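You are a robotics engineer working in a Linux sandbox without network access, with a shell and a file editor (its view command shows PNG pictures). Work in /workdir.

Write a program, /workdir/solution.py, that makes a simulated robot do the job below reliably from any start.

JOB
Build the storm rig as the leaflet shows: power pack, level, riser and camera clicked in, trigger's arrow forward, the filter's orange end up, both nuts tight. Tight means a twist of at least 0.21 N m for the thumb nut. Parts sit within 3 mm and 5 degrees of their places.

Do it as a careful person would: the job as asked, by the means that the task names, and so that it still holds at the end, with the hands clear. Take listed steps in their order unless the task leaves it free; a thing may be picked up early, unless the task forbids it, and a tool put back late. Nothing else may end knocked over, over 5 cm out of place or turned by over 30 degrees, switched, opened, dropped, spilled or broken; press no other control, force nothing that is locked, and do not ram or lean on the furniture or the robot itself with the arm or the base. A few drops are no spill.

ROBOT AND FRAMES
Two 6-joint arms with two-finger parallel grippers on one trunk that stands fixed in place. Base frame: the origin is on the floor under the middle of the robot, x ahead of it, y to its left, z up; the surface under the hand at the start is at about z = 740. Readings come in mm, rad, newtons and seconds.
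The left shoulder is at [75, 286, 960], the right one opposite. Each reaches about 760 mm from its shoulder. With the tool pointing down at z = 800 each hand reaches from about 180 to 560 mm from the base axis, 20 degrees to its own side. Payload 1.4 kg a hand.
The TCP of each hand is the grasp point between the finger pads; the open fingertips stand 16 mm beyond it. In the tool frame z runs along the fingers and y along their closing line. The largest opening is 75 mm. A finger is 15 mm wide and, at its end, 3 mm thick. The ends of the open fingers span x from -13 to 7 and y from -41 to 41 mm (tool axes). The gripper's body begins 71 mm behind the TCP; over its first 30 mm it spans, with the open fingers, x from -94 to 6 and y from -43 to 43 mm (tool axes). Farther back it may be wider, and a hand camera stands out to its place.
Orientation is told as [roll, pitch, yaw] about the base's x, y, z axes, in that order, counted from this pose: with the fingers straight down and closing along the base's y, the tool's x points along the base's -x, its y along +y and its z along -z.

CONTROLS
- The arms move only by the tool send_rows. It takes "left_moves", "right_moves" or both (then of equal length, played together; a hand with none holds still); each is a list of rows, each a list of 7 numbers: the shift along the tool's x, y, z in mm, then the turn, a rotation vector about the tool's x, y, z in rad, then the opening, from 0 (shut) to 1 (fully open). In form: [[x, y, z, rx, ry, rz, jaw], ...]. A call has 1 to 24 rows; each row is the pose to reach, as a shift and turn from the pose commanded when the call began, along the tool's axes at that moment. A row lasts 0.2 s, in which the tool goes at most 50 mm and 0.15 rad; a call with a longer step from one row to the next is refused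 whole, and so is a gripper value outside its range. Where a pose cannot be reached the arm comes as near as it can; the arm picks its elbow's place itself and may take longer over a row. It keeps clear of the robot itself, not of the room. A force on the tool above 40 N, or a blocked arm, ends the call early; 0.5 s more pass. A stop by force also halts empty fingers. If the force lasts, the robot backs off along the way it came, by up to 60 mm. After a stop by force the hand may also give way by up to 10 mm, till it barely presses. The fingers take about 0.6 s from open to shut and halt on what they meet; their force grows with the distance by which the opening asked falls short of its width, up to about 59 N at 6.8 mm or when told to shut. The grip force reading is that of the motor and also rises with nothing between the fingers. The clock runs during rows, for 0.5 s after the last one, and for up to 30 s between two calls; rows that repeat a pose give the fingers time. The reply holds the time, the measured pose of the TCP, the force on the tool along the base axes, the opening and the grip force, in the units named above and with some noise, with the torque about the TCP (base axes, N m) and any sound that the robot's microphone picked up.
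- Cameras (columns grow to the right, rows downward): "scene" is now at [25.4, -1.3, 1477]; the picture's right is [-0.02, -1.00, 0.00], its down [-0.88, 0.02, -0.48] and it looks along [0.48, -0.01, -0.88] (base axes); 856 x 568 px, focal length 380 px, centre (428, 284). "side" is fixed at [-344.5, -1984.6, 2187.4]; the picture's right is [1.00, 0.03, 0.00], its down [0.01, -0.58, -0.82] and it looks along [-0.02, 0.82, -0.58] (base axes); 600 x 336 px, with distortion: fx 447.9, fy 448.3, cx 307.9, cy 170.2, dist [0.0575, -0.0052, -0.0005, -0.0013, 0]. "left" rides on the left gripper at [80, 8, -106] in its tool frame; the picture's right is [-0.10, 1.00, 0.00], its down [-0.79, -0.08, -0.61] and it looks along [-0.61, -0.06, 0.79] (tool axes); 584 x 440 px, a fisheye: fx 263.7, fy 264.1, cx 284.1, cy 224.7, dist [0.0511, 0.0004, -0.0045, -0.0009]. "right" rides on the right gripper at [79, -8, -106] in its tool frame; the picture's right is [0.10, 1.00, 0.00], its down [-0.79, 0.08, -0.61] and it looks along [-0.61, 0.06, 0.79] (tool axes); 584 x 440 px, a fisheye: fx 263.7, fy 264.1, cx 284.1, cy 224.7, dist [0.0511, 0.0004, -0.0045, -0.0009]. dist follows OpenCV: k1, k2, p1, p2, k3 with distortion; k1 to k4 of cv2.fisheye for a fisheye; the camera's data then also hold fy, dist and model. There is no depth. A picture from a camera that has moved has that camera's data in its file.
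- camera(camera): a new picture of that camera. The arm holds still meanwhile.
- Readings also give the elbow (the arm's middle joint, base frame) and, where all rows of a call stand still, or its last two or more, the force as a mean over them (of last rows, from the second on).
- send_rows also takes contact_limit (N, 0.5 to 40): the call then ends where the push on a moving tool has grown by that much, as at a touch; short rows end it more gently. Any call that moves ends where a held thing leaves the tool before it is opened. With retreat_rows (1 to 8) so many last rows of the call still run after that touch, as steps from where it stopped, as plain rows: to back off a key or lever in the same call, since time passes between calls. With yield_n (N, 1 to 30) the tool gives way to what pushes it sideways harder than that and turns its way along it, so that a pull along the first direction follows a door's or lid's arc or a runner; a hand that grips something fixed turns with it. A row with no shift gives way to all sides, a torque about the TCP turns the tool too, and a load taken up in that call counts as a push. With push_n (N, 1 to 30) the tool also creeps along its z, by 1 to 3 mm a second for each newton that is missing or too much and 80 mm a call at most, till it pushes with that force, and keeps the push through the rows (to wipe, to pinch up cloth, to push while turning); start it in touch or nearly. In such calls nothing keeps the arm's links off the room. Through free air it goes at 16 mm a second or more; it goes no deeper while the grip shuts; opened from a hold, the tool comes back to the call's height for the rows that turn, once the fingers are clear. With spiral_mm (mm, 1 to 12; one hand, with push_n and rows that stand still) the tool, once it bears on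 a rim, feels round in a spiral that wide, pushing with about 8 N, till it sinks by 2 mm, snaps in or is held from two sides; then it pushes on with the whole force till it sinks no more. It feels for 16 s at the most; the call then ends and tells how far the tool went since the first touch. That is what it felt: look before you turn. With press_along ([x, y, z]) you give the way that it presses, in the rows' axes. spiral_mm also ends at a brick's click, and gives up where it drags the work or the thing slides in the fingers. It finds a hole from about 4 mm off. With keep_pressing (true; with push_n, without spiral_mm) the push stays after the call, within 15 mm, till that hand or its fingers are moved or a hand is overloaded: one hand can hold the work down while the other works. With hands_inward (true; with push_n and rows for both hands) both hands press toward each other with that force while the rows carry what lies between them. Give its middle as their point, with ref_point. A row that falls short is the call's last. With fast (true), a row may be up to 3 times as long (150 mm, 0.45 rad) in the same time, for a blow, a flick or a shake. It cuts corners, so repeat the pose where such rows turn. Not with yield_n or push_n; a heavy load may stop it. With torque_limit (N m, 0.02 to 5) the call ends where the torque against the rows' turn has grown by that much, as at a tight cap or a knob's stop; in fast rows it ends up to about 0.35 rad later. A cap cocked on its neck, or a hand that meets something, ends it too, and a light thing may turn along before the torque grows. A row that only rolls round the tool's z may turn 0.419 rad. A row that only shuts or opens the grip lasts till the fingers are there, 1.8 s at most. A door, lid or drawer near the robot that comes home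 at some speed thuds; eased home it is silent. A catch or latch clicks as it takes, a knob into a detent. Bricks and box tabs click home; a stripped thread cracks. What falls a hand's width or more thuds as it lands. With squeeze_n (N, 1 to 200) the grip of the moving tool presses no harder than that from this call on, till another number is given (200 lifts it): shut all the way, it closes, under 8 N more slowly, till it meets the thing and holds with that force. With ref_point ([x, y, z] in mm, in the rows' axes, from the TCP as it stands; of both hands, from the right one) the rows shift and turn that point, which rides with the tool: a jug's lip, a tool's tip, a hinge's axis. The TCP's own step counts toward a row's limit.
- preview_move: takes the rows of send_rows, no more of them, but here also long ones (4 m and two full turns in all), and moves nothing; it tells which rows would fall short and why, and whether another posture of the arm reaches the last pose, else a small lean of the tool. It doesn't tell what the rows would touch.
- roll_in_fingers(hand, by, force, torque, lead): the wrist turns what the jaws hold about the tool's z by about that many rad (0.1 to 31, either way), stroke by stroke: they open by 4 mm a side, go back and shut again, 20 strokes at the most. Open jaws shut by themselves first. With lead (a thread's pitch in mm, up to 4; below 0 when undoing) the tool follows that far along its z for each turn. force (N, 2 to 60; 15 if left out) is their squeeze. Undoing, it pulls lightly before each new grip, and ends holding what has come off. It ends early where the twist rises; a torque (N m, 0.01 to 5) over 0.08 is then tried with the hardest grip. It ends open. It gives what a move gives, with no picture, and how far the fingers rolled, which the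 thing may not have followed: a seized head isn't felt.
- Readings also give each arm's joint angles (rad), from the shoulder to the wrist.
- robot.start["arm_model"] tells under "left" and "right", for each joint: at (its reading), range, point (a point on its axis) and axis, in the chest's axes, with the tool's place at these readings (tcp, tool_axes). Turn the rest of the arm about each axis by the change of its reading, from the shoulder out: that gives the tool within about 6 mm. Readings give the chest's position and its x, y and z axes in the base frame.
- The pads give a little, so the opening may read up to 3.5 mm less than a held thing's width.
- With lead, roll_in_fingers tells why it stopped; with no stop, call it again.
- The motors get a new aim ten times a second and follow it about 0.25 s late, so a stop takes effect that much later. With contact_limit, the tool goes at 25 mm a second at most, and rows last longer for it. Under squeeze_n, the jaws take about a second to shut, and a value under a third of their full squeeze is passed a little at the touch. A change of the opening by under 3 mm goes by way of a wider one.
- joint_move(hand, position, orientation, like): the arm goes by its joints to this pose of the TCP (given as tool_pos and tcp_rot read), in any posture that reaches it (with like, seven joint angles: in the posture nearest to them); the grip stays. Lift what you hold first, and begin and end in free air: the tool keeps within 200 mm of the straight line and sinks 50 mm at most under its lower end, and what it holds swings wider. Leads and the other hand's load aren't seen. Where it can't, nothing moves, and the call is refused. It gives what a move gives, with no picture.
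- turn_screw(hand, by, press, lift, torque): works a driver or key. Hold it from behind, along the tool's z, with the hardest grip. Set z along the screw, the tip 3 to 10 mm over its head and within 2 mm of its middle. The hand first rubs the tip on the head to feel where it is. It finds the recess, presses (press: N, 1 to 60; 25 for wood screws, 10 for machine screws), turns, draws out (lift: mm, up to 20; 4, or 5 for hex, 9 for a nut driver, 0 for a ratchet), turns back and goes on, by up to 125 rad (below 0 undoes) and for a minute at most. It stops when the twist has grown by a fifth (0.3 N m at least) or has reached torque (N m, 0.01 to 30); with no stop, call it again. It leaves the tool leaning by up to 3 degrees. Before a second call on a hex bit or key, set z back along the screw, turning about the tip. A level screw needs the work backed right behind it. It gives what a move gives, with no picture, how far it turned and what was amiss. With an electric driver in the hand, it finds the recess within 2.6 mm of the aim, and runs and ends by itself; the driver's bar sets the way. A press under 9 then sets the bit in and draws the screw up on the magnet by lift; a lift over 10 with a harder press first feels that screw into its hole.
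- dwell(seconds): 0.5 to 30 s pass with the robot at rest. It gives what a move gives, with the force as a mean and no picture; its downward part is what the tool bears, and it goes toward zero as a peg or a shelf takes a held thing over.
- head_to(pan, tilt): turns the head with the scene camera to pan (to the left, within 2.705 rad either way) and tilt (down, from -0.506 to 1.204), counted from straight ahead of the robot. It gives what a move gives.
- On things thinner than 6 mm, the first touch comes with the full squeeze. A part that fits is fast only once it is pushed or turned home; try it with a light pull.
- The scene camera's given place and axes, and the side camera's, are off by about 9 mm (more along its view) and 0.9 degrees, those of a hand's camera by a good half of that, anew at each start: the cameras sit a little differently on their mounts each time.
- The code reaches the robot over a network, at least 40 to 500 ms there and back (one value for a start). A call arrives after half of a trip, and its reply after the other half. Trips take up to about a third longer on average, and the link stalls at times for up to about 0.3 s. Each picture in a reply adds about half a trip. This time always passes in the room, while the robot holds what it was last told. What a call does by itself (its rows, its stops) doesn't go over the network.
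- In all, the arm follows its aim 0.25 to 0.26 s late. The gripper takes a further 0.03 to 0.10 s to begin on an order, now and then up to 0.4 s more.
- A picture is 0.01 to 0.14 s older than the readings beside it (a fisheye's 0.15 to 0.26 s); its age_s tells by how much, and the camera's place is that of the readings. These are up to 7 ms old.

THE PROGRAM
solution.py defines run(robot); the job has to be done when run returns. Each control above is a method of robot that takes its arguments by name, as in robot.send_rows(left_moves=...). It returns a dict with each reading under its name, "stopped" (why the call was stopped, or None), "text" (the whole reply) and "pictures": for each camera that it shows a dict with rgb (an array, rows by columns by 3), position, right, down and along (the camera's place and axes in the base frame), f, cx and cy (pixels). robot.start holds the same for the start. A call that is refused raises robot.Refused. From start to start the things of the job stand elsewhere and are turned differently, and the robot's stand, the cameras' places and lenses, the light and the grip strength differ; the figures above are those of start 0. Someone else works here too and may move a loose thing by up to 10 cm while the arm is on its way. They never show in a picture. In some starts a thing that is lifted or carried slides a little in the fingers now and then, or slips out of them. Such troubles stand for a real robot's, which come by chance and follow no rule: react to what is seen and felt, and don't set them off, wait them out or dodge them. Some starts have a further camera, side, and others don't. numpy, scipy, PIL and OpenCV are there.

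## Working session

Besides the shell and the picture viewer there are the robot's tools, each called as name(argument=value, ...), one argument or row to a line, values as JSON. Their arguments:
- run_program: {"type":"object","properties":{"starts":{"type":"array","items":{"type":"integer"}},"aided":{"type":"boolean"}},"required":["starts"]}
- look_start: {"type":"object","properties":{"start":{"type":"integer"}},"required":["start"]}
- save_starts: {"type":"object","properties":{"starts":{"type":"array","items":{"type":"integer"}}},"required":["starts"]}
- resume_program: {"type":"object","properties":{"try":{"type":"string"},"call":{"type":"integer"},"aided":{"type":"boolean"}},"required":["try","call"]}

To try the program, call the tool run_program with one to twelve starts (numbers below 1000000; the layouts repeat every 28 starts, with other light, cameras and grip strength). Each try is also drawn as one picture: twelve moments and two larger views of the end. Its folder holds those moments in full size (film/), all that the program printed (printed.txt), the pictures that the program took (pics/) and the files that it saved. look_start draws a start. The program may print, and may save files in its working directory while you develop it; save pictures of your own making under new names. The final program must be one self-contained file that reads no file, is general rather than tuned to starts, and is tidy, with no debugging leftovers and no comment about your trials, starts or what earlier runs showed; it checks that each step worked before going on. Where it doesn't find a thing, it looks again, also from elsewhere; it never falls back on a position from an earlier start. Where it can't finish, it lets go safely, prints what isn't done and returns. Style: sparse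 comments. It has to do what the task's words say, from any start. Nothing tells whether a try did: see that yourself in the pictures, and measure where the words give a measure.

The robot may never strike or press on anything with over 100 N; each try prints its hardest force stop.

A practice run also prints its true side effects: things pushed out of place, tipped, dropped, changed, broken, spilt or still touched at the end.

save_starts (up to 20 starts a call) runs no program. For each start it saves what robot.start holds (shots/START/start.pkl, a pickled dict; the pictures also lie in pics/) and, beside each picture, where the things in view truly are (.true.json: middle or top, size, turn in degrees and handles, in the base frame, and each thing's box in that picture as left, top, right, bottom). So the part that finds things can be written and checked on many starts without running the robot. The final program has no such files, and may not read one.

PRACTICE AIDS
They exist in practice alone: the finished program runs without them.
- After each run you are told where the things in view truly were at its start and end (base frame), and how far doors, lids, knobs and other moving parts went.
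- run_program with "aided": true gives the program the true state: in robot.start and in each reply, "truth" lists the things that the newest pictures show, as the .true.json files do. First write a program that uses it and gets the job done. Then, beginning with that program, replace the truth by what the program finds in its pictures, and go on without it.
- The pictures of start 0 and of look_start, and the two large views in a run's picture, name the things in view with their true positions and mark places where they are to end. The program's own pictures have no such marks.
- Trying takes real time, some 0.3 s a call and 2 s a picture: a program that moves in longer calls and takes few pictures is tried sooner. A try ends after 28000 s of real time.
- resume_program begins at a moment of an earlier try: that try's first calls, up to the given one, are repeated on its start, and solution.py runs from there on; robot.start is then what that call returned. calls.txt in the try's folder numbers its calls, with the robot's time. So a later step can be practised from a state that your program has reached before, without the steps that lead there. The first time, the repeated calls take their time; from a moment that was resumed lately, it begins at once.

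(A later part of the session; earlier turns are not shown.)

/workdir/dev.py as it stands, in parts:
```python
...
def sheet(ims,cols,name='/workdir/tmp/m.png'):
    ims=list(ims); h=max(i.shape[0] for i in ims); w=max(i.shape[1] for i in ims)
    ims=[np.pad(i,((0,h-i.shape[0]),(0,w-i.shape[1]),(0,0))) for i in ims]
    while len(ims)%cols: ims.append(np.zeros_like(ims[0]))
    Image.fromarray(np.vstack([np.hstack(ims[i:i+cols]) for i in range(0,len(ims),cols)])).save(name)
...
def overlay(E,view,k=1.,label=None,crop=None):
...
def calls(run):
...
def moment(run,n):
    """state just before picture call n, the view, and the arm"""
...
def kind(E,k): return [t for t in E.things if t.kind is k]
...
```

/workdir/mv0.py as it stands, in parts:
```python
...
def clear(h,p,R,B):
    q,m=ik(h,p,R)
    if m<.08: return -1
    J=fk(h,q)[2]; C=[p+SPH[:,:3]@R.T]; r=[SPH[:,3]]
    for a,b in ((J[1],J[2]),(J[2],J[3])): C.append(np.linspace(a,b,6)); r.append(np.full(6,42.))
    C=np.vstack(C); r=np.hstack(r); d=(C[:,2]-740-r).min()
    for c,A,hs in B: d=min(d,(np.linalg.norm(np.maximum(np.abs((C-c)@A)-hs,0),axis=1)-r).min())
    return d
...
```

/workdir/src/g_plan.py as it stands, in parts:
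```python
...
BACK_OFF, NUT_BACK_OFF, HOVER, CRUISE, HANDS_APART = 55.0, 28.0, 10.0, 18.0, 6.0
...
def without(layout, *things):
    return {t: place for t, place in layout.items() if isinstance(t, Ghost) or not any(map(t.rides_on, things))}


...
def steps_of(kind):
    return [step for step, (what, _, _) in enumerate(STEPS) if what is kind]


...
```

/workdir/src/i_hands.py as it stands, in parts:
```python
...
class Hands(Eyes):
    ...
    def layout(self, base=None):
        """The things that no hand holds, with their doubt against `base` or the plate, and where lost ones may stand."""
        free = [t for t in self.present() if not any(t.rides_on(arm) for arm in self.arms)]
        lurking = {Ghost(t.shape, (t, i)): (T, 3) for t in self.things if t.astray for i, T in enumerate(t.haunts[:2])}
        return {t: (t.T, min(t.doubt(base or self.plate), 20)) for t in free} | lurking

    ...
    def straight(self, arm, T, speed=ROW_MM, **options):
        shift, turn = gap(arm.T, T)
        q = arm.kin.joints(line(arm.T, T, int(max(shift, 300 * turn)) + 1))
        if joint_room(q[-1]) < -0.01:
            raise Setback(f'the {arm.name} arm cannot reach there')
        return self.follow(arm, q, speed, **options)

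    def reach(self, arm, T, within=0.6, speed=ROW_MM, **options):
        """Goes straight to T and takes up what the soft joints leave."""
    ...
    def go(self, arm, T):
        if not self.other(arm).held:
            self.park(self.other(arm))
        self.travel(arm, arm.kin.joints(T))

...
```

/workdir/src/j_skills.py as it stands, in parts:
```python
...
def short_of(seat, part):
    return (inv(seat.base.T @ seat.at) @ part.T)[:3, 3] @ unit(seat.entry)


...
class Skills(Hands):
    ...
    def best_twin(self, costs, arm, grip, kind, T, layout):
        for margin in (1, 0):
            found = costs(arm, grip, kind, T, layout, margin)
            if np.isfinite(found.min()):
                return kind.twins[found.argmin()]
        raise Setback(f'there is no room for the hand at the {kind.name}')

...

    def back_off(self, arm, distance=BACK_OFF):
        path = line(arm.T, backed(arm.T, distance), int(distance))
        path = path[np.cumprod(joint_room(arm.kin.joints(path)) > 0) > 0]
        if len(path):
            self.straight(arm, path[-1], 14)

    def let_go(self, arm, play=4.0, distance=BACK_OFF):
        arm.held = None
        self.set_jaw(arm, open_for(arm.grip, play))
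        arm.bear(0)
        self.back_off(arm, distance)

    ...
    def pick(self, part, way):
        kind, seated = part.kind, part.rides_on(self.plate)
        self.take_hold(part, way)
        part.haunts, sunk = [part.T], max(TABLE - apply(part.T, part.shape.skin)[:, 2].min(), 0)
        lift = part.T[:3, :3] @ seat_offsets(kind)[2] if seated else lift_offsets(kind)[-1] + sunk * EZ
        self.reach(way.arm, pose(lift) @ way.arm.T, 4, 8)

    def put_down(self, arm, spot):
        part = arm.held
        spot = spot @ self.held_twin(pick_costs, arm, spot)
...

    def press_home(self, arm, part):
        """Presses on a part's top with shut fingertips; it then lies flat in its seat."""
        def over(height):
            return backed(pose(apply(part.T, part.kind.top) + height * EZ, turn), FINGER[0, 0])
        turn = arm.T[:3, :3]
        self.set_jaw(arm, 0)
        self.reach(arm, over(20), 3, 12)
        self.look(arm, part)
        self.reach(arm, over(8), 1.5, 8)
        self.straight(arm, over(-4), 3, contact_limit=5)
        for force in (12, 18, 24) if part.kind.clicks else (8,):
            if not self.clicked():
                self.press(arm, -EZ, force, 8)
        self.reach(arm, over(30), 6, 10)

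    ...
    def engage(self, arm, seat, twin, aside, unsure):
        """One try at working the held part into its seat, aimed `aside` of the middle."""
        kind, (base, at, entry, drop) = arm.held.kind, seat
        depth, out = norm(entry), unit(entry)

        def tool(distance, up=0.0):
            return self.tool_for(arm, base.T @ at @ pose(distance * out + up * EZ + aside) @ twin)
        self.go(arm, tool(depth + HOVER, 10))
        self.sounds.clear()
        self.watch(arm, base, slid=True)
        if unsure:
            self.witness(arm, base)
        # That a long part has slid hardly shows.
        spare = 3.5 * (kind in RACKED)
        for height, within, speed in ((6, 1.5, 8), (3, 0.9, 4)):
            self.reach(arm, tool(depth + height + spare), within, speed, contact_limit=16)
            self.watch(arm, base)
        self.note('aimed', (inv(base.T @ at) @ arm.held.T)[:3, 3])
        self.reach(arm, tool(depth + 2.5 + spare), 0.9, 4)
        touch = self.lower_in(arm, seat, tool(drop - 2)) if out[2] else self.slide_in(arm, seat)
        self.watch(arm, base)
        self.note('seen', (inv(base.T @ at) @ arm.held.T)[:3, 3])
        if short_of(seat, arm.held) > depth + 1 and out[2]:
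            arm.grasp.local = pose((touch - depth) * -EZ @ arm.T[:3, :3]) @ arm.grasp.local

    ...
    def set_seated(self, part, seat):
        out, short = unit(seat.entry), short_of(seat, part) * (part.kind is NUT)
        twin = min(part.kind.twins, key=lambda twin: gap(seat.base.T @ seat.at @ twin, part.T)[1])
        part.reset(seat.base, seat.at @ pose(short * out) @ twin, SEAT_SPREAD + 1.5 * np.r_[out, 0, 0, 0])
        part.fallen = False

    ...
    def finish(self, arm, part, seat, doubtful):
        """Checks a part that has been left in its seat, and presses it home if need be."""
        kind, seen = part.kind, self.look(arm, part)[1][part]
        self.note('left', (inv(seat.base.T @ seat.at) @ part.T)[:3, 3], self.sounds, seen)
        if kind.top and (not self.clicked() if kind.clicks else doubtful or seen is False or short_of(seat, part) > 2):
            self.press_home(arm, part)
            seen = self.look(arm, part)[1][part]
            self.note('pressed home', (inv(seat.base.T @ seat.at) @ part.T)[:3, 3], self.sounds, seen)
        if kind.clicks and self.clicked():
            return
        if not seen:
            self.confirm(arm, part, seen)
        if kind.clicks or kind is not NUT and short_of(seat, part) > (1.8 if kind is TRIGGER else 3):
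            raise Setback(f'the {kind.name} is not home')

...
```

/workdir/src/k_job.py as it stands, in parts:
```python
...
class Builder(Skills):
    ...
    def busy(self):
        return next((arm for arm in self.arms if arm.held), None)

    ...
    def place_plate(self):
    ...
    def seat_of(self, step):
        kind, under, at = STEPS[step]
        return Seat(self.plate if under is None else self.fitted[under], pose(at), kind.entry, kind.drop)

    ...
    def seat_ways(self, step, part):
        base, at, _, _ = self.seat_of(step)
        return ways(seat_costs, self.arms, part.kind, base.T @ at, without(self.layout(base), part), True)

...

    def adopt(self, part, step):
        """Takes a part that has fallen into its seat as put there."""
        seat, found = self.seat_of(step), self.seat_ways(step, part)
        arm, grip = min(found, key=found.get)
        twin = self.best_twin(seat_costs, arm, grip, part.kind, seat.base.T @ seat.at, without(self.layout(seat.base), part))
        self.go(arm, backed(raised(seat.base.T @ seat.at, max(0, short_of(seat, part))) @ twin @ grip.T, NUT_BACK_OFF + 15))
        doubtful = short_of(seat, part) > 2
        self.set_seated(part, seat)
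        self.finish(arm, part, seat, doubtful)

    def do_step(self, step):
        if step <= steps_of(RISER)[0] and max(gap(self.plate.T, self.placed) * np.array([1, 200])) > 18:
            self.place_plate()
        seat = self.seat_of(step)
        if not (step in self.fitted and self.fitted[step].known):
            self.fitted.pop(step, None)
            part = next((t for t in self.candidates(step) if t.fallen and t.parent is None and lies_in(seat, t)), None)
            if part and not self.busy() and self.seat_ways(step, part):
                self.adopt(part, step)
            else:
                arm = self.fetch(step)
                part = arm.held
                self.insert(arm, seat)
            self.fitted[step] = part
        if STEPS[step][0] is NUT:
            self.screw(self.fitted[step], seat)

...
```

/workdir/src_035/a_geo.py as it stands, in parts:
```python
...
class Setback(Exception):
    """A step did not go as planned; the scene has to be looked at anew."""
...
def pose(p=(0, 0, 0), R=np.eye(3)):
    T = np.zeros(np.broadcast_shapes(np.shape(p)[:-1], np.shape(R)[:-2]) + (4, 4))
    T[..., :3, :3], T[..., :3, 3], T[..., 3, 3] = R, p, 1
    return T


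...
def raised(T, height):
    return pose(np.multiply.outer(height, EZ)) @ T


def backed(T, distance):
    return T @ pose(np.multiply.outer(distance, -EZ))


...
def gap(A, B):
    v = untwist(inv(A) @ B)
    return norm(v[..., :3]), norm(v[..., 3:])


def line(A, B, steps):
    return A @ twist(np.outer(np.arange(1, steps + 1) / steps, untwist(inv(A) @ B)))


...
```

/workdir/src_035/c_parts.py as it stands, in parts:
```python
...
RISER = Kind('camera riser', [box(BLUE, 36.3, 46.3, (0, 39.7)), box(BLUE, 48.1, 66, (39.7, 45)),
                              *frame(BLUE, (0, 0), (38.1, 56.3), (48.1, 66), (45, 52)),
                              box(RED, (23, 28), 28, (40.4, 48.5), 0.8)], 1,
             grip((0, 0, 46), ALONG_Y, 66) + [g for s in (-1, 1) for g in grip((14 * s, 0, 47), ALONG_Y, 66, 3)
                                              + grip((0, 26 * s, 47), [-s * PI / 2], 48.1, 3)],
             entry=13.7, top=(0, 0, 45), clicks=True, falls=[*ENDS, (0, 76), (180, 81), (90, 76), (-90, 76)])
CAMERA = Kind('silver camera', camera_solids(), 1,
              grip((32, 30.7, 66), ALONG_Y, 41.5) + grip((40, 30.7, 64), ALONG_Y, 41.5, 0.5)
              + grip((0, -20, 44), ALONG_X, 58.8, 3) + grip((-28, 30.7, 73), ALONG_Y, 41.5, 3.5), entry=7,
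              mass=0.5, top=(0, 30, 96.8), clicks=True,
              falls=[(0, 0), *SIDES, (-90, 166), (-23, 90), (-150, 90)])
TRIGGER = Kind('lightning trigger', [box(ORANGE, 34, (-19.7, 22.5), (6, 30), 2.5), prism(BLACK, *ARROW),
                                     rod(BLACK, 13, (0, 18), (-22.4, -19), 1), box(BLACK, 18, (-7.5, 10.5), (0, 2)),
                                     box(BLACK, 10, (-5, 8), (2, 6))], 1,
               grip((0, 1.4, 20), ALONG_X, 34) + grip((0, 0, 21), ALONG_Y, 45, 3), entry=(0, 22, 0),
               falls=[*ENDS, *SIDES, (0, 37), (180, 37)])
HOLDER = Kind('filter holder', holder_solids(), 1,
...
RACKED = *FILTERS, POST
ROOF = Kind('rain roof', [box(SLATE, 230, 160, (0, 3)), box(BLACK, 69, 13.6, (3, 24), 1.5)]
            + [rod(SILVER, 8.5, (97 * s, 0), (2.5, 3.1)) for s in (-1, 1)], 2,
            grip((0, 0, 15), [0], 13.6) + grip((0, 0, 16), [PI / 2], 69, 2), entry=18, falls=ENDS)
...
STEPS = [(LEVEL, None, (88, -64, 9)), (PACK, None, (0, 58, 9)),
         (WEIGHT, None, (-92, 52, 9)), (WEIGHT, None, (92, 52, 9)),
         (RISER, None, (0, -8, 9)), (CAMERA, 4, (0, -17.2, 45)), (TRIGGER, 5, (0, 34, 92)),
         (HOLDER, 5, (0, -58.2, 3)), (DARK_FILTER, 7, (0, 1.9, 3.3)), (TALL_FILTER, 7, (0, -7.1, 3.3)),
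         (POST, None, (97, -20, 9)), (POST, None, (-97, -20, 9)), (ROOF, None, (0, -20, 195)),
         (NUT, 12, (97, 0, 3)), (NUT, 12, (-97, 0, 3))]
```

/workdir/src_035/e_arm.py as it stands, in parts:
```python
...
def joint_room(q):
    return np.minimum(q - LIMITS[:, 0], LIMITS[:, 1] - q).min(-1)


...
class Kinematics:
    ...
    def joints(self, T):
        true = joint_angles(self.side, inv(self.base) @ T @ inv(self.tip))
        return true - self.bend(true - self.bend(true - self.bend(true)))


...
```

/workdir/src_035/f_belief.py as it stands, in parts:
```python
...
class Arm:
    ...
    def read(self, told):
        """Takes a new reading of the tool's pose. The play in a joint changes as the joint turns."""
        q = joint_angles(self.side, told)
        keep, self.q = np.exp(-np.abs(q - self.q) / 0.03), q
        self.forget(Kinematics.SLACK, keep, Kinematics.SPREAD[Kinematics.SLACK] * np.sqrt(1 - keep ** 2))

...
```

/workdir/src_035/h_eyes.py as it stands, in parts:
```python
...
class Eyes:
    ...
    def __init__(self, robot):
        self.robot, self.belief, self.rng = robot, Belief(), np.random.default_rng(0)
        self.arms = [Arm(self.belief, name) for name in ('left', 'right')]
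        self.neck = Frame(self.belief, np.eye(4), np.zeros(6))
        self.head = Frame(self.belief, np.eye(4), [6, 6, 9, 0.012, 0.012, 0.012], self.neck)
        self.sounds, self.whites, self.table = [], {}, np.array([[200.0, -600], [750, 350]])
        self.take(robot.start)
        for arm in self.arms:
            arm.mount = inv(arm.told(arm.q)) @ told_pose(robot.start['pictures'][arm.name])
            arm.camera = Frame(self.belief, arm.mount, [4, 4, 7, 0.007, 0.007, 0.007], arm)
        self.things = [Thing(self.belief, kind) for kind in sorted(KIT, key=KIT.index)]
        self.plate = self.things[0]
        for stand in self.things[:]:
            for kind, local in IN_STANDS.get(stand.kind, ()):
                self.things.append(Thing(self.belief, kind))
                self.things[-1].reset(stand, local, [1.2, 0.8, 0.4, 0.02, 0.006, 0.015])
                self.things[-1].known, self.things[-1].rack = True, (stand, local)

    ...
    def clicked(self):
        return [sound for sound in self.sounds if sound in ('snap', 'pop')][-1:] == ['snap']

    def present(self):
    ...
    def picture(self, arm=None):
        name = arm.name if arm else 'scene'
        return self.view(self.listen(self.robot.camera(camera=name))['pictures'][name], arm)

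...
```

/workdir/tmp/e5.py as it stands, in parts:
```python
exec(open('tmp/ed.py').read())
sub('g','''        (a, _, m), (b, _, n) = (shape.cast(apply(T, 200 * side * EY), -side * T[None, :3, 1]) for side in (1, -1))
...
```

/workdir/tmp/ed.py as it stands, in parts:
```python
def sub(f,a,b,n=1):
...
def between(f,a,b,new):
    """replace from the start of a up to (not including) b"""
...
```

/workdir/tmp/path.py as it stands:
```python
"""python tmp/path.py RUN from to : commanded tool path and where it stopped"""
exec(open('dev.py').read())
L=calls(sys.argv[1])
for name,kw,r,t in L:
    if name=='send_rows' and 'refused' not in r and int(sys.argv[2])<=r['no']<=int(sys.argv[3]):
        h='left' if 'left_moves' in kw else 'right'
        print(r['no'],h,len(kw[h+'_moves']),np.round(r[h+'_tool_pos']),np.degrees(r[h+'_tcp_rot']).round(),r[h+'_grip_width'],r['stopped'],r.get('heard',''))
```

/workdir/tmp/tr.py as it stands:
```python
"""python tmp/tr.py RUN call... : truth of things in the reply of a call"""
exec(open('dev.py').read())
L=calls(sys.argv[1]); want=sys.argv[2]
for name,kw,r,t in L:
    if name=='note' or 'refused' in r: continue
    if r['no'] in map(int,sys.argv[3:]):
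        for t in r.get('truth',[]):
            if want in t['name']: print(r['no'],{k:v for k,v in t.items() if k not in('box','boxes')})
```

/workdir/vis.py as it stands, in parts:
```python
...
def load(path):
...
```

```bash
cd /workdir && sed -n 80,120p dev.py; cat rec.py | head -70; cat > tmp/pops.py <<'EOF'
import glob,pickle,sys
for d in sorted(glob.glob('/workdir/runs/'+sys.argv[1])):
    try: L=pickle.load(open(d+'/calls.pkl','rb'))
    except Exception as e: continue
    n=0; last=None; out=[]
    for name,kw,r,t in L:
        if name=='note':
            if kw and kw[0]=='step': last=kw[2]
            continue
        h=r.get('heard')
        if h and h not in ('snap',): out.append((n,last,h))
        n+=1
    print(d.split('/')[-1],out)
EOF
python tmp/pops.py '03[45]_*'
```

```text
        if name=='note':
            if r[0]=='state': state=r[1]
        elif 'refused' not in r and r['no']==n:
            E=thaw(state,Still(None)); c=kw['camera']; arm={a.name:a for a in E.arms}.get(c); p=pic(r['pictures'][c])
            E.picture=lambda a=None:E.view(p,arm); return E,arm,r
def closeup(E,v,t,span=None,n=400,label=None,things=None):
    M=inv(v.camera.T)@t.T; d=[]
    for u in things or [t]:
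        m=Match(v,[(u.shape,np.eye(4))],E.scene(v,[u])); N=inv(v.camera.T)@u.T; d.append(m.edges(N,m.nearby(N),300).uv)
    return zoom(v,apply(M,t.shape.middle),span or 2.6*t.shape.reach,n,d,label=label)
def kind(E,k): return [t for t in E.things if t.kind is k]
def state(run,n,R=None):
    """last frozen state at or before call n"""
    L=calls(run); st=None
    for name,kw,r,t in L:
        if name=='note':
            if r[0]=='state': st=r[1]
            if r[0]=='mark': st=r[3]
        elif 'refused' not in r and r['no']>n: break
    E=thaw(st,R or Still(None)); return E
def tilt(g): return round(float(np.degrees(lean_of(g.T@TOOL_DOWN))))
def wl(found): return sorted((round(float(c),1),a.name[0],tilt(g)) for (a,g),c in found.items())[:8]
Thing.astray=False; Thing.front=0.0


import sys, pickle, time, traceback, base64, zlib, io
np.set_printoptions(precision=1,suppress=True,linewidth=200)
class Rec:
    def __init__(s,robot): s.r=robot; s.start=robot.start; s.Refused=robot.Refused; s.log=[('start',{},s.strip(robot.start),0)]; s.t0=time.process_time(); s.last=robot.start; s.n=0
    def strip(s,r): return {**r,'pictures':{k:{a:b for a,b in p.items() if a!='rgb'} for k,p in r.get('pictures',{}).items()}}
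    def __getattr__(s,name):
        def f(**kw):
            try: r=getattr(s.r,name)(**kw)
            except s.Refused as e: s.log.append((name,kw,{'refused':str(e)},time.process_time()-s.t0)); raise
            s.n+=1; s.log.append((name,kw,s.strip(r),time.process_time()-s.t0)); s.last={**s.last,**r}; return r
        return f
    def note(s,*a): s.log.append(('note',{},tuple(list(x) if isinstance(x,list) else x for x in a),time.process_time()-s.t0))
_run=run
def run(robot):
    R=Rec(robot); globals()['print']=lambda *a:R.note('PRINT',*a)
    try: main(R)
    except Exception: R.note('CRASH',traceback.format_exc()[-900:] if not isinstance(sys.exc_info()[1],Setback) else sys.exc_info()[1].args)
    finally:
        del globals()['print']; pickle.dump(R.log,open('calls.pkl','wb'))
        print('cpu %.0f calls %d'%(time.process_time()-R.t0,R.n),[str(l[2])[:200] for l in R.log if l[0]=='note' and l[2][0] not in('mark','state')][-1:])
KINDS={k.name:k for k in (PLATE,LEVEL,PACK,WEIGHT,RISER,CAMERA,TRIGGER,HOLDER,DARK_FILTER,TALL_FILTER,POST,ROOF,NUT)}
ALLK={**KINDS,**{k.name:k for k in (FILTER_STAND,POST_STAND,LEAFLET)}}
class _P(pickle.Pickler):
    def persistent_id(s,o):
        if isinstance(o,Kind): return 'K'+o.name
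        if isinstance(o,Shape): return 'S'+[n for n,k in ALLK.items() if k.shape is o][0]
        if type(o).__name__ in('Rec','Still','Mock'): return 'R'
        if isinstance(o,type) and o.__name__ in ('Seat','Builder','Belief','Arm','Frame','Thing','Kinematics','Grip','Way'): return 'C'+o.__name__
def freeze(E):
    f=io.BytesIO(); _P(f).dump(E); return zlib.compress(f.getvalue())
def thaw(b,R=None):
    u=pickle.Unpickler.__new__(_U); u.__init__(io.BytesIO(zlib.decompress(b))); u.R=R; E=u.load()
    if isinstance(E,Builder) and getattr(E,'placed',None) is None: E.placed=E.plate.T
    if isinstance(E,Builder) and not hasattr(E,'tries'): E.tries=Counter()
    return E
class _U(pickle.Unpickler):
    def persistent_load(s,p): return s.R if p=='R' else ALLK[p[1:]] if p[0]=='K' else ALLK[p[1:]].shape if p[0]=='S' else globals()[p[1:]]
Arm.aim=np.eye(4); Thing.front=0.; Thing.fallen=False; Thing.misses=0; Thing.haunts=[]; Arm.failures=0; Arm.sure=True
def _short(t): return t.kind.name.split()[-1][:4] if isinstance(t,Thing) else 'F'
if not hasattr(Eyes,'note'):
    Eyes.note=lambda s,*a: s.robot.note(*a) if hasattr(s.robot,'note') else None
    _fit0,_track0,_look0,_find0,_pic0=Eyes.fit,Eyes.track,Eyes.look,Eyes.find,Eyes.picture
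    TR=[]
    def _fit(s,m,M,S,turns=None):
        f=_fit0(s,m,M,S,turns); sh=untwist(inv(M)@f.M); s.lastfit=f'{f.merit:.2f}/{sh@np.linalg.solve(S,sh):.0f}'; return f
    def _track(s,v,t,*a,**k):
        s.lastfit=''; x=_track0(s,v,t,*a,**k)
        if s.lastfit: TR.append({True:'',False:'!',None:'?'}[x]+_short(t)+s.lastfit)
        return x
    def _find(s,v,t,*a,**k):
        T=t.T; was=t.known; x=_find0(s,v,t,*a,**k)
        if x and was: TR.append(f'FOUND {_short(t)} {norm(T[:3,3]-t.T[:3,3]):.0f}mm {np.degrees(gap(T,t.T)[1]):.0f}deg')
        elif not was: TR.append(('+' if x else '-')+_short(t))
        return x
    def _pic(s,arm=None):
        if isinstance(s.robot,Rec): s.note('state',freeze(s))
        return _pic0(s,arm)
    def _wrap(f,tag):
        def g(s,*a,**k):
            TR.clear(); x=f(s,*a,**k); s.note(tag,' '.join(TR)); return x
        return g
    Eyes.fit,Eyes.track,Eyes.find,Eyes.picture=_fit,_track,_find,_pic
    Eyes.look,Eyes.survey=_wrap(Eyes.look,'look'),_wrap(Eyes.survey,'survey')
    _do0=Builder.do_step
    def _do(s,step):
        if isinstance(s.robot,Rec): s.note('mark',step,s.robot.n,freeze(s))
        return _do0(s,step)
    Builder.do_step=_do
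034_start67 []
034_start69 []
034_start71 [(589, None, 'pop'), (629, None, 'thud')]
034_start72 [(313, None, 'thud')]
034_start73 []
034_start74 []
034_start76 [(342, None, 'thud, thud, thud')]
034_start77 [(105, None, 'pop'), (375, None, 'pop')]
034_start78 []
034_start79 []
034_start80 []
034_start82 []
035_start103 []
035_start109 []
035_start111 []
035_start84 []
035_start85 []
035_start86 []
035_start87 []
035_start88 []
035_start89 []
035_start93 []
035_start94 [(261, None, 'pop'), (406, None, 'thud')]
035_start96 []
```

```bash
cd /workdir && python show.py 034_start77 2 95 118 | cut -c1-190; echo ----; python show.py 034_start77 2 366 385 | cut -c1-190; echo; cat tmp/mock2.out
```

```text
== 034_start77
96 look plat0.91/2 came0.49/1 rise0.73/2
96 held leve0.53/5
97 r 5 {'contact_limit': 16} [314.4 -221.5 787.1] F [-0. 0. 1.] w 23.5 
98 look plat0.87/1 came0.48/0 rise0.69/2
98 held leve0.44/1
99 r 4 {'contact_limit': 16} [314.6 -221.4 783.3] F [2. 0. -1.] w 23.5 
100 look plat0.88/1 came0.53/0 rise0.68/1
100 held leve0.40/1
100 aimed [0.5 -0.6 9.2]
102 r 6 {'contact_limit': 6} [315.9 -220.5 773.4] F [-1. -1. 1.] w 23.5 
102 lowered [-0.2 1.4 -0.6]
103 r 8 {'push_n': 12} [315.2 -220.7 772.4] F [0. 1. 13.] w 23.5 
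104 look plat0.86/2 came0.57/1 rise0.67/3
104 held leve0.47/2
104 seen [0.1 0.5 -1.4]
105 r 1  [315. -220.5 769.5] F [-1. -0. 2.] w 33.5 heard: pop
107 look plat0.88/1 came0.59/1 rise0.75/1 stan0.60/1 leve0.73/1
107 left [0.1 0.2 -1. ] ['pop'] True
110 look plat0.87/0 came0.49/0 rise0.73/1 leve0.73/1
112 r 7 {'contact_limit': 5} [316.5 -220.5 784.5] F [0. 0. 3.] w 0.0 heard: snap stopped in row 4 (right hand): touch
114 look plat0.87/1 came0.53/0 rise0.72/2 leve0.71/1
114 pressed home [0.1 0.4 -1.2] ['pop', 'snap'] True
114 step 1 power pack left 30.0 1.0 False
118 look plat0.76/2 pack0.83/11 weig0.97/9 came0.69/9
----
== 034_start77
367 look plat0.64/2 filt0.63/5
369 look plat0.63/2 filt0.50/1
371 l 7 {'contact_limit': 14} [255.3 -159.6 909.5] F [-1. 2. -1.] w 20.5 
372 l 4 {'contact_limit': 14} [257.3 -162.9 911.7] F [2. -1. 1.] w 20.5 
375 l 11  [256.1 -153.5 1013.5] F [-2. 4. -2.] w 1.0 heard: pop
376 look plat0.63/4 hold0.65/4
379 look plat0.72/11 hold0.77/6
379 held filt0.80/7
379 witness [8.2 0.2 -3.7 1.2 -1.9 0.4]
382 l 5 {'contact_limit': 16} [259.1 -162.1 999.7] F [-2. 4. -0.] w 1.0 
383 l 3 {'contact_limit': 16} [259.8 -163. 999.6] F [-1. 4. -3.] w 1.0 
384 look plat0.60/4 hold0.59/1
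385 l 3 {'contact_limit': 16} [258.8 -160.9 993.9] F [1. -4. 1.] w 1.0 

PACK 1 180 s0 L13 [ 619. -382.] ok r48[10] PASSl10 3s
```

```bash
cd /workdir && cat > tmp/pops.py <<'EOF'
import glob,pickle,sys
for d in sorted(glob.glob('/workdir/runs/'+sys.argv[1])):
    try: L=pickle.load(open(d+'/calls.pkl','rb'))
    except Exception as e: continue
    n=0; last=None; out=[]
    for name,kw,r,t in L:
        if name=='note':
            if r[0]=='mark': last=r[1]
            continue
        h=r.get('heard')
        if h: out.append(f'{last}:{h.replace("snap","S")}')
        n+=1
    print(d.split('/')[-1],' '.join(out))
EOF
python tmp/pops.py '03[45]_*';  python show.py 034_start77 2 340 367 | cut -c1-190
```

```text
034_start67 0:S 1:S 4:S 5:S
034_start69 0:S 1:S 4:S 5:S
034_start71 0:S 1:S 4:S 5:S 9:pop 9:thud
034_start72 0:S 1:S 4:S 5:S 8:thud
034_start73 0:S 1:S 4:S 5:S
034_start74 0:S 1:S 4:S 5:S
034_start76 0:S 1:S 4:S 5:S 9:thud, thud, thud
034_start77 0:pop 0:S 1:S 4:S 5:S 9:pop 9:S
034_start78 0:S 1:S 4:S 5:S
034_start79 0:S 1:S 4:S 5:S
034_start80 0:S 1:S 4:S 5:S
034_start82 0:S 1:S 4:S 5:S
035_start103 0:S 1:S 4:S 5:S
035_start109 0:S 1:S 4:S 5:S
035_start111 0:S 1:S 4:S 5:S
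035_start84 0:S 1:S 4:S 5:S
035_start85 0:S
035_start86 0:S 1:S 4:S 5:S
035_start87 0:S 1:S 4:S 5:S
035_start88 0:S 1:S 4:S 5:S
035_start89 0:S 1:S 4:S 5:S
035_start93 0:S 1:S 4:S 5:S
035_start94 0:S 1:S 4:S 5:S 6:pop 7:thud
035_start96 0:S 1:S 4:S 5:S
== 034_start77
340 r 16 {'contact_limit': 6} [261.9 -137. 903.7] F [-1. 0. 2.] w 1.0 stopped in row 15 (right hand): touch
340 lowered [0.1 0.3 -0.1]
341 r 8 {'push_n': 12} [261.8 -137.3 902.4] F [-2. 1. 13.] w 1.0 
342 look plat0.66/3 roof0.79/2 hold0.75/2
342 seen [0.2 0.2 -0.8]
345 look plat0.62/1 roof0.78/1 !filt0.38/2
345 left [0. 0. 0.] [] False
348 look plat0.63/1 roof0.79/1 !filt0.38/1
350 r 7 {'contact_limit': 5} [262.6 -138.3 920.3] F [-1. -2. 1.] w 0.0 stopped in row 4 (right hand): touch
351 r 8 {'push_n': 8} [262.9 -138.5 919.4] F [1. 1. 10.] w 0.0 
353 look plat0.60/1 roof0.80/1 !filt0.42/1
353 pressed home [0. 0. 0.] [] False
353 PRINT Setback: the tall graduated filter is not home.
356 survey plat0.74/1 roof0.96/4 leaf0.81/17 nut0.92/4 nut0.94/5
359 look plat0.70/1
359 guesses [253.9 -147.9 851.9] [(0.58, [255.0, -139.0, 844.0], 9), (0.41, [352.0, -143.0, 906.0], 96), (0.28, [376.0, -533.0, 793.0], 29)]
363 look plat0.68/1 filt0.60/7
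365 look plat0.61/1 !filt0.11/1
365 decide tall graduated filter [(0.54, 2), (0.14, 97), (0.11, 90), (0.24, 26), (0.54, 1), (0.15, 14), (0.03, 7), (0.07, 4), (0.09, 93), (0.07, 90), (0.05, 6)]
365 step 9 tall graduated filter left 31.0 3.8 False
367 look plat0.64/2 filt0.63/5
```

```bash
cd /workdir && cat > tmp/e6.py <<'EOF'
exec(open('tmp/ed.py').read())
sub('h','''        self.sounds += re.findall(r'\\w+', str(reply.get('heard', '')))
        return reply
''','''        for sound in re.findall(r'\\w+', str(reply.get('heard', ''))):
            self.catch = sound if sound in ('snap', 'pop') else self.catch
            self.sprung = {'snap': False, 'pop': True}.get(sound, self.sprung)
        return reply
''')
sub('h','''        return [sound for sound in self.sounds if sound in ('snap', 'pop')][-1:] == ['snap']
''','''        return self.catch == 'snap'
''')
sub('h','''        self.sounds, self.whites, self.table = [], {}, np.array([[200.0, -600], [750, 350]])
''','''        self.catch, self.sprung = None, False
        self.whites, self.table = {}, np.array([[200.0, -600], [750, 350]])
''')
sub('j','self.sounds.clear()','self.catch = None')
sub('j',"[:3, 3], self.sounds, seen)\n        if kind.top","[:3, 3], self.catch, seen)\n        if kind.top")
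sub('j',"""        if kind.top and (not self.clicked() if kind.clicks else doubtful or seen is False or short_of(seat, part) > 2):
            self.press_home(arm, part)
""","""        high = not self.clicked() if kind.clicks else doubtful or seen is False or short_of(seat, part) > 2
        if high and kind.top and seat.entry[2]:
            with contextlib.suppress(Setback):
                self.press_home(arm, part, kind.clicks)
""")
sub('j',"[:3, 3], self.sounds, seen)","[:3, 3], self.catch, seen)")
sub('j',"def press_home(self, arm, part):","def press_home(self, arm, part, clicks):")
sub('j',"for force in (12, 18, 24) if part.kind.clicks else (8,):","for force in (12, 18, 24) if clicks else (8,):")
sub('c',"""entry=(0, 22, 0),
""","""entry=(0, 22, 0),
               top=(0, -3, 30),""")
sub('c',"top=(0, -3, 30),               falls","top=(0, -3, 30), falls")
between('k','    def adopt(self, part, step):','        seat = self.seat_of(step)\n        if not (step in','''    def hover(self, part, step):
        """Brings an empty hand over a part that lies in its seat."""
        seat, found = self.seat_of(step), self.seat_ways(step, part)
        if not found:
            raise Setback(f'no hand can get at the {part.kind.name}')
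        arm, grip = min(found, key=found.get)
        twin = self.best_twin(seat_costs, arm, grip, part.kind, seat.base.T @ seat.at, without(self.layout(seat.base), part))
        self.go(arm, backed(raised(seat.base.T @ seat.at, max(0, short_of(seat, part))) @ twin @ grip.T, NUT_BACK_OFF + 15))
        self.catch = None
        return arm

    def adopt(self, part, step):
        """Takes a part that has fallen into its seat as put there."""
        arm, seat = self.hover(part, step), self.seat_of(step)
        doubtful = short_of(seat, part) > 2
        self.set_seated(part, seat)
        self.finish(arm, part, seat, doubtful)

    def relatch(self):
        """Presses the camera's stack home again, since one of its catches has been heard to open."""
        step = max(step for step in self.fitted if STEPS[step][0] in (CAMERA, TRIGGER))
        self.press_home(self.hover(self.fitted[step], step), self.fitted[step], True)
        if self.sprung:
            raise Setback('the camera and its riser do not click in again')

    def do_step(self, step):
        if step <= steps_of(RISER)[0] and max(gap(self.plate.T, self.placed) * np.array([1, 200])) > 18:
            self.place_plate()
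        if self.sprung and steps_of(CAMERA)[0] < step <= steps_of(ROOF)[0] and not self.busy():
            self.relatch()
''')
EOF
cat tmp/ed.py; python tmp/e6.py; grep -n "sounds" src/*.py tmp/mock.py dev.py show.py rec.py; head -30 src/a_geo.py; sed -n '/def hover/,/# -- setbacks/p' src/k_job.py; grep -n "kind.top" src/*.py; cat tmp/mock2.out
```

```text
def sub(f,a,b,n=1):
    f=[x for x in __import__('glob').glob('/workdir/src/'+f+'*')][0] if len(f)==1 else f
    s=open(f).read(); assert s.count(a)>=1,(f,a); open(f,'w').write(s.replace(a,b) if n==0 else s.replace(a,b,n))
def between(f,a,b,new):
    """replace from the start of a up to (not including) b"""
    f=[x for x in __import__('glob').glob('/workdir/src/'+f+'*')][0] if len(f)==1 else f
    s=open(f).read(); i=s.index(a); j=s.index(b,i+len(a)) if b else len(s); open(f,'w').write(s[:i]+new+s[j:])
"""Builds the storm rig with two arms, guided by the head camera and the hand cameras.

Lengths are in mm, angles in rad, poses are 4x4 matrices.
"""
import itertools
import re
from collections import Counter, namedtuple
from dataclasses import dataclass, replace
from functools import lru_cache

import cv2
import numpy as np
from scipy.linalg import block_diag
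from scipy.sparse.csgraph import dijkstra
from scipy.spatial.distance import cdist
from scipy.spatial.transform import Rotation

TABLE = 740.0
EX, EY, EZ = np.eye(3)
PI = np.pi


class Setback(Exception):
    """A step did not go as planned; the scene has to be looked at anew."""


class NoWay(Setback):
    """An arm finds no free way; it has not moved."""


    def hover(self, part, step):
        """Brings an empty hand over a part that lies in its seat."""
        seat, found = self.seat_of(step), self.seat_ways(step, part)
        if not found:
            raise Setback(f'no hand can get at the {part.kind.name}')
        arm, grip = min(found, key=found.get)
        twin = self.best_twin(seat_costs, arm, grip, part.kind, seat.base.T @ seat.at, without(self.layout(seat.base), part))
        self.go(arm, backed(raised(seat.base.T @ seat.at, max(0, short_of(seat, part))) @ twin @ grip.T, NUT_BACK_OFF + 15))
        self.catch = None
        return arm

    def adopt(self, part, step):
        """Takes a part that has fallen into its seat as put there."""
        arm, seat = self.hover(part, step), self.seat_of(step)
        doubtful = short_of(seat, part) > 2
        self.set_seated(part, seat)
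        self.finish(arm, part, seat, doubtful)

    def relatch(self):
        """Presses the camera's stack home again, since one of its catches has been heard to open."""
        step = max(step for step in self.fitted if STEPS[step][0] in (CAMERA, TRIGGER))
        self.press_home(self.hover(self.fitted[step], step), self.fitted[step], True)
        if self.sprung:
            raise Setback('the camera and its riser do not click in again')

    def do_step(self, step):
        if step <= steps_of(RISER)[0] and max(gap(self.plate.T, self.placed) * np.array([1, 200])) > 18:
            self.place_plate()
        if self.sprung and steps_of(CAMERA)[0] < step <= steps_of(ROOF)[0] and not self.busy():
            self.relatch()
        seat = self.seat_of(step)
        if not (step in self.fitted and self.fitted[step].known):
            self.fitted.pop(step, None)
            part = next((t for t in self.candidates(step) if t.fallen and t.parent is None and lies_in(seat, t)), None)
            if part and not self.busy() and self.seat_ways(step, part):
                self.adopt(part, step)
            else:
                arm = self.fetch(step)
                part = arm.held
                self.insert(arm, seat)
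            self.fitted[step] = part
        if STEPS[step][0] is NUT:
            self.screw(self.fitted[step], seat)

    # -- setbacks
src/g_plan.py:375:    top = X[(X[:, 2] - 0.08 * norm(X - X.mean(0))).argmax()] if part.fallen else apply(T, kind.top)
src/j_skills.py:265:            return backed(pose(apply(part.T, part.kind.top) + height * EZ, turn), FINGER[0, 0])
src/j_skills.py:357:        if high and kind.top and seat.entry[2]:
src/k_job.py:136:        if part.parent is None and (part.fallen or kind.top and kind.top[2] < 20) and self.tries[part] < 5:
PACK 1 180 s0 L13 [ 619. -382.] ok r48[10] PASSl10 3s
PACK 1 180 s1 L8 [ 548. -255.] ok ~came r36[9] PASSl9 5s
PACK 2 90 s0 L23 [ 399. -181.] ok r21[8] PASSl8 2s
PACK 2 90 s1 L12 [ 536. -178.] ok l50[11] PASSr11 2s
PACK 3 90 s0 L22 [ 289. -223.] ok r40[2] 1s
```

```bash
cd /workdir && python - <<'EOF'
exec(open('tmp/ed.py').read())
sub('a','import itertools\n','import contextlib\nimport itertools\n')
EOF
echo "Eyes.catch=None; Eyes.sprung=False" >> rec.py; grep -n "heard\|snap" tmp/mock.py; python tmp/lint.py; python show.py 035_start87 2 168 190 | cut -c1-200; grep -n "force" runs/035_start111/calls.txt | head; python show.py 035_start111 2 | grep -i -B6 -A4 "force" | cut -c1-200 | head -40
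```

```text
17:        return {**s.r,'stopped':None,'text':'',**({'heard':'snap'} if 'push_n' in kw else {})}
arity passed.add((a, b))
unused: ['EX', 'measure']
long lines: 23 164
== 035_start87
168 r 8 {'contact_limit': 6} [445.3 -19.9 792.6] F [2. 2. -2.] w 38.2 stopped in row 6 (right hand): touch
168 lowered [-0.7 -0.2 5.1]
169 r 8 {'push_n': 12} [445. -20.3 784.2] F [2. 3. 10.] w 38.2 heard: snap
170 look plat0.73/6 stan0.71/2 weig0.95/1 post0.78/0
170 held pack0.71/0
170 seen [-1.3 -0.3 -1.5]
173 look plat0.79/1 stan0.71/2 weig0.96/1 weig0.93/1 post0.85/0 pack0.81/2
173 left [0.2 0.2 0.8] ['snap'] True
173 step 2 round weight left 0.0 1.4 False
178 look !plat0.15/15 roof0.47/4 ?stan0.23/1 !weig0.03/0 FOUND plat 13mm 0deg FOUND weig 12mm 5deg
178 PRINT Setback: the left arm cannot reach there.
181 survey plat0.53/29 roof0.97/16 leaf0.89/11 rise0.91/2 nut0.93/2 nut0.81/0 trig0.86/4 came0.87/1 weig0.96/10 weig0.96/63 hold0.85/1
181 step 2 round weight left 20.0 3.3 False
184 look !plat0.11/29 stan0.71/6 !weig0.49/121 post0.95/1 post0.92/3 FOUND weig 14mm 13deg
188 look !plat0.12/35 stan0.70/9 weig0.82/5 nut0.72/1 post0.95/0 post0.92/1
189 l 8 {'contact_limit': 14} [520.2 10. 773. ] F [-3. 2. 0.] w 68.2 
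190 l 3 {'contact_limit': 14} [519.7 8.9 773.1] F [4. -2. 2.] w 68.2 
457 look plat0.60/2 post0.64/1
457 left [0. 0.1 0.6] [] True
457 step 11 roof post left 30.0 0.9 False
459 look stan0.73/2 post0.88/0
461 look stan0.70/0 post0.84/0
462 l 7 {'contact_limit': 14} [603.7 201.3 892.3] F [-4. 1. -1.] w 34.2 
465 l 20  [556.5 165.6 934.5] F [5. 1. -5.] w 20.9 stopped in row 10 (left hand): the force on the tool passed its limit at 40 N (the readings are from after the stop)
465 PRINT Setback: the roof post slipped out of the fingers.
466 REFUSED row 1 steps farther than a row can; nothing moved
466 PRINT Setback: a move was refused: row 1 steps farther than a row can; nothing moved.
468 survey plat0.81/3 roof0.99/4 leaf0.89/9 nut0.93/0 nut0.89/1
```

```bash
cd /workdir && python show.py 035_start111 3 458 492 | cut -c1-220; python tmp/path.py 035_start111 463 466 | cut -c1-160 | head -60; python tmp/tr.py 035_start111 post 461 468 | cut -c1-200
```

```text
== 035_start111
458 l 24  [576.6 201.1 944.1] F [-0. -0. 2.] w 34.2 
459 look stan0.73/2 post0.88/0
460 l 6  [589.8 201.7 915.5] F [-4. 1. 0.] w 34.2 
461 look stan0.70/0 post0.84/0
462 l 7 {'contact_limit': 14} [603.7 201.3 892.3] F [-4. 1. -1.] w 34.2 
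463 l 1  [604.4 201.6 891.7] F [4. -2. 4.] w 15.3 
464 l 8  [604. 201.5 935.6] F [-4. 0. -1.] w 15.1 
465 l 20  [556.5 165.6 934.5] F [5. 1. -5.] w 20.9 stopped in row 10 (left hand): the force on the tool passed its limit at 40 N (the readings are from after the stop)
465 PRINT Setback: the roof post slipped out of the fingers.
466 l 13  [361.5 527.3 973.4] F [1. 1. 0.] w 75.0 
466 REFUSED row 1 steps farther than a row can; nothing moved
466 PRINT Setback: a move was refused: row 1 steps farther than a row can; nothing moved.
467 l 15  [74.7 533.3 1006. ] F [0. 2. 2.] w 75.0 
468 survey plat0.81/3 roof0.99/4 leaf0.89/9 nut0.93/0 nut0.89/1
470 l 23  [557.6 245.4 950. ] F [0. -0. 0.] w 75.0 
471 look roof0.99/1 stan0.56/1
471 guesses [580.7 184.4 844.8] [(0.27, [660.0, 172.0, 766.0], 90), (0.27, [626.0, 200.0, 765.0], 89), (0.26, [663.0, 171.0, 763.0], 90)]
472 l 9  [548.4 253.6 908.4] F [-4. -0. -1.] w 75.0 
473 look roof0.77/1 plat0.65/1 stan0.58/2
473 guesses [553. 175.5 750. ] [(0.39, [417.0, 126.0, 765.0], 90), (0.37, [461.0, 129.0, 764.0], 88), (0.36, [579.0, 205.0, 841.0], 6)]
474 l 23  [78.2 536.6 1006.7] F [1. 2. 0.] w 75.0 
475 r 15  [485.3 -369.6 965.9] F [-0. 0. 0.] w 9.9 
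476 r 15  [482.5 38.2 906.5] F [-1. -1. 1.] w 9.9 
477 look plat0.63/5 roof0.83/1 !post0.12/18 stan0.70/2
478 r 15  [407.3 -479. 977.3] F [0. 1. -1.] w 9.9 
479 r 15  [74.7 -532.1 1010.2] F [1. -2. 1.] w 9.9 
480 l 13  [361.5 233.1 1016.5] F [2. -0. 0.] w 75.0 
481 l 12  [302.6 68.9 890.7] F [0. 1. 1.] w 75.0 
482 look plat0.71/1 roof0.76/0 !post0.13/1
482 decide roof post [(0.5, 7), (0.08, 0), (0.15, 90), (0.18, 90), (0.11, 88), (0.21, 90), (0.2, 10), (0.84, 17), (0.08, 87), (0.14, 90), (0.03, 15), (0.07, 87), (0.07, 90), (0.05, 6), (0.01, 1)]
482 step 11 roof post left 35.0 1.7 False
483 l 13  [540.4 161.4 959.2] F [-4. 2. -0.] w 34.2 
484 look post0.84/5 stan0.67/3
485 l 5  [557.7 169. 942.6] F [-3. 1. -1.] w 34.2 
486 look post0.78/4 stan0.65/1
487 l 7 {'contact_limit': 14} [568.3 172.9 921.3] F [1. 0. 0.] w 34.2 
488 l 3 {'contact_limit': 14} [569. 171.7 918. ] F [3. -1. 0.] w 34.2 
489 l 3 {'contact_limit': 14} [570.4 171.2 920.8] F [2. -1. 1.] w 34.2 
490 l 1  [570.8 171.7 921.3] F [-3. 0. -0.] w 15.3 
491 l 8  [570.4 171.7 966.8] F [1. -1. -1.] w 15.3 
492 l 21  [359.2 49.8 979.3] F [1. -1. 1.] w 15.3 
463 left 7 [604. 201. 892.] [ -2. -30.   0.] 34.2 None 
464 left 1 [604. 202. 892.] [ -3. -30.   1.] 15.3 None 
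465 left 8 [604. 202. 936.] [ -3. -31.   1.] 15.1 None 
466 left 20 [556. 166. 934.] [ 16. -28. -38.] 20.9 stopped in row 10 (left hand): the force on the tool passed its limit at 40 N (the readings are from after th
461 {'name': 'roof post', 'centre': [371.0, -143.0, 851.0], 'size': [16.0, 16.0, 204.0], 'yaw': -177.0, 'tilt': 0, 'foot_top_z': [749.0, 953.0]}
461 {'name': 'roof post', 'centre': [605.0, 200.0, 847.0], 'size': [16.0, 16.0, 204.0], 'yaw': -90.0, 'tilt': 0, 'foot_top_z': [745.0, 949.0]}
```

```bash
cd /workdir && cat tmp/v.py; python tmp/v.py 035_start87 173 178 184 188 2>&1 | tail -3
```

```text
"""python tmp/v.py RUN call[:span] ... : held part and base, as believed after the look"""
exec(open('dev.py').read())
ims=[]
for a in sys.argv[2:]:
    n,span=(list(map(int,a.split(':')))+[0])[:2]
    E,arm,r=moment(sys.argv[1],n)
    if arm.held:
        step=max([s for s in range(len(STEPS)) if STEPS[s][0] is arm.held.kind and s not in E.fitted][:1]); base=E.seat_of(step).base
        v,seen=E.look(arm,base); E.see_held(v,arm,True); ts=[arm.held,base]
    else:
        v,seen=E.look(arm); t=min(E.present(),key=lambda t:t.shape.distance(apply(inv(t.T),arm.T[None,:3,3]))[0]); ts=[t]
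    ims.append(closeup(E,v,ts[0],span or None,500,n,ts)); print(n,TR)
sheet(ims,min(3,len(ims)))
            ~~~~~~^^^^^^^^^^^^^^^
  File "<string>", line 83, in moment
KeyError: 'camera'
```

```bash
cd /workdir && python - <<'EOF'
exec(open('tmp/ed.py').read())
between('j','    def back_off(self, arm, distance=BACK_OFF):','    def let_go(','''    def toward(self, arm, T):
        """Goes straight toward T, as far as the arm reaches."""
        path = line(arm.T, T, int(gap(arm.T, T)[0]))
        path = path[np.cumprod(joint_room(arm.kin.joints(path)) > 0) > 0]
        if len(path):
            self.straight(arm, path[-1], 14)

    def back_off(self, arm, distance=BACK_OFF):
        self.toward(arm, backed(arm.T, distance))

''')
sub('j','''        self.reach(way.arm, pose(lift) @ way.arm.T, 4, 8)
''','''        self.reach(way.arm, pose(lift) @ way.arm.T, 4, 8)
        if kind in RACKED:
            self.toward(way.arm, raised(way.arm.T, 18))
''')
EOF
python show.py 035_start87 3 173 190 | cut -c1-160; cat > tmp/o.py <<'EOF'
"""python tmp/o.py RUN calls : overlay before the look"""
exec(open('dev.py').read())
ims=[]
for n in map(int,sys.argv[2:]):
    E,arm,r=moment(sys.argv[1],n); v=E.picture(); ims.append(overlay(E,v,1.3,n))
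sheet(ims,2)
EOF
python tmp/o.py 035_start87 172 177 183 187
```

```text
== 035_start87
173 look plat0.79/1 stan0.71/2 weig0.96/1 weig0.93/1 post0.85/0 pack0.81/2
173 left [0.2 0.2 0.8] ['snap'] True
173 step 2 round weight left 0.0 1.4 False
174 r 18  [363.5 -483.5 1021.5] F [4. -2. 1.] w 46.2 
175 r 18  [74.9 -531.1 1005.7] F [1. -1. 2.] w 46.2 
176 l 17  [560.4 265.5 1053.6] F [-5. 0. -3.] w 68.2 
177 l 17  [529.8 7.9 827.6] F [-4. 2. 1.] w 68.2 
178 look !plat0.15/15 roof0.47/4 ?stan0.23/1 !weig0.03/0 FOUND plat 13mm 0deg FOUND weig 12mm 5deg
178 PRINT Setback: the left arm cannot reach there.
179 l 16  [463.9 373.3 1024.9] F [4. 1. 2.] w 68.2 
180 l 16  [76.2 535.5 1005.3] F [-0. 2. 1.] w 68.2 
181 survey plat0.53/29 roof0.97/16 leaf0.89/11 rise0.91/2 nut0.93/2 nut0.81/0 trig0.86/4 came0.87/1 weig0.96/10 weig0.96/63 hold0.85/1
181 step 2 round weight left 20.0 3.3 False
182 l 16  [525.3 264.9 1031.8] F [-4. -0. -2.] w 68.2 
183 l 15  [513.2 -0.2 827.1] F [-4. 2. -0.] w 68.2 
184 look !plat0.11/29 stan0.71/6 !weig0.49/121 post0.95/1 post0.92/3 FOUND weig 14mm 13deg
185 l 4  [498.2 7.9 816.9] F [4. -3. -0.] w 68.2 
186 l 5  [511.2 5.9 802.6] F [-3. 3. -0.] w 68.2 
187 l 3  [511.4 7. 800.3] F [0. 0. 1.] w 68.2 
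188 look !plat0.12/35 stan0.70/9 weig0.82/5 nut0.72/1 post0.95/0 post0.92/1
189 l 8 {'contact_limit': 14} [520.2 10. 773. ] F [-3. 2. 0.] w 68.2 
190 l 3 {'contact_limit': 14} [519.7 8.9 773.1] F [4. -2. 2.] w 68.2 Traceback (most recent call last):
  File "/workdir/tmp/o.py", line 5, in <module>
    E,arm,r=moment(sys.argv[1],n); v=E.picture(); ims.append(overlay(E,v,1.3,n))
            ~~~~~~^^^^^^^^^^^^^^^
  File "<string>", line 83, in moment
KeyError: 'camera'
```

```bash
cd /workdir && python tmp/o.py 035_start87 173 178 184 188; python tmp/tr.py 035_start87 plate 173 178 181 188 | cut -c1-150;  python tmp/tr.py 035_start87 weight 173 178 181 | cut -c1-150
```

```text
173 {'name': 'ground plate', 'centre': [390.0, -36.0, 760.0], 'size': [250.0, 170.0, 41.0], 'yaw': -74.0, 'tilt': 0, 'foot_top_z': [740.0, 781.0]}
178 {'name': 'ground plate', 'centre': [390.0, -36.0, 760.0], 'size': [250.0, 170.0, 41.0], 'yaw': -74.0, 'tilt': 0, 'foot_top_z': [740.0, 781.0]}
181 {'name': 'ground plate', 'centre': [390.0, -36.0, 760.0], 'size': [250.0, 170.0, 41.0], 'yaw': -74.0, 'tilt': 0, 'foot_top_z': [740.0, 781.0]}
188 {'name': 'ground plate', 'centre': [390.0, -36.0, 760.0], 'size': [250.0, 170.0, 41.0], 'yaw': -74.0, 'tilt': 0, 'foot_top_z': [740.0, 781.0]}
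173 {'name': 'round weight', 'centre': [523.0, 27.0, 748.0], 'size': [50.0, 50.0, 16.0], 'yaw': 12.0, 'tilt': 0, 'foot_top_z': [740.0, 756.0]}
173 {'name': 'round weight', 'centre': [728.0, 122.0, 748.0], 'size': [50.0, 50.0, 16.0], 'yaw': 169.0, 'tilt': 0, 'foot_top_z': [740.0, 756.0]}
178 {'name': 'round weight', 'centre': [523.0, 27.0, 748.0], 'size': [50.0, 50.0, 16.0], 'yaw': 12.0, 'tilt': 0, 'foot_top_z': [740.0, 756.0]}
178 {'name': 'round weight', 'centre': [728.0, 122.0, 748.0], 'size': [50.0, 50.0, 16.0], 'yaw': 169.0, 'tilt': 0, 'foot_top_z': [740.0, 756.0]}
181 {'name': 'round weight', 'centre': [523.0, 27.0, 748.0], 'size': [50.0, 50.0, 16.0], 'yaw': 12.0, 'tilt': 0, 'foot_top_z': [740.0, 756.0]}
181 {'name': 'round weight', 'centre': [728.0, 122.0, 748.0], 'size': [50.0, 50.0, 16.0], 'yaw': 169.0, 'tilt': 0, 'foot_top_z': [740.0, 756.0]}Traceback (most recent call last):
  File "/workdir/tmp/o.py", line 5, in <module>
    E,arm,r=moment(sys.argv[1],n); v=E.picture(); ims.append(overlay(E,v,1.3,n))
            ~~~~~~^^^^^^^^^^^^^^^
  File "<string>", line 83, in moment
KeyError: 'camera'
```

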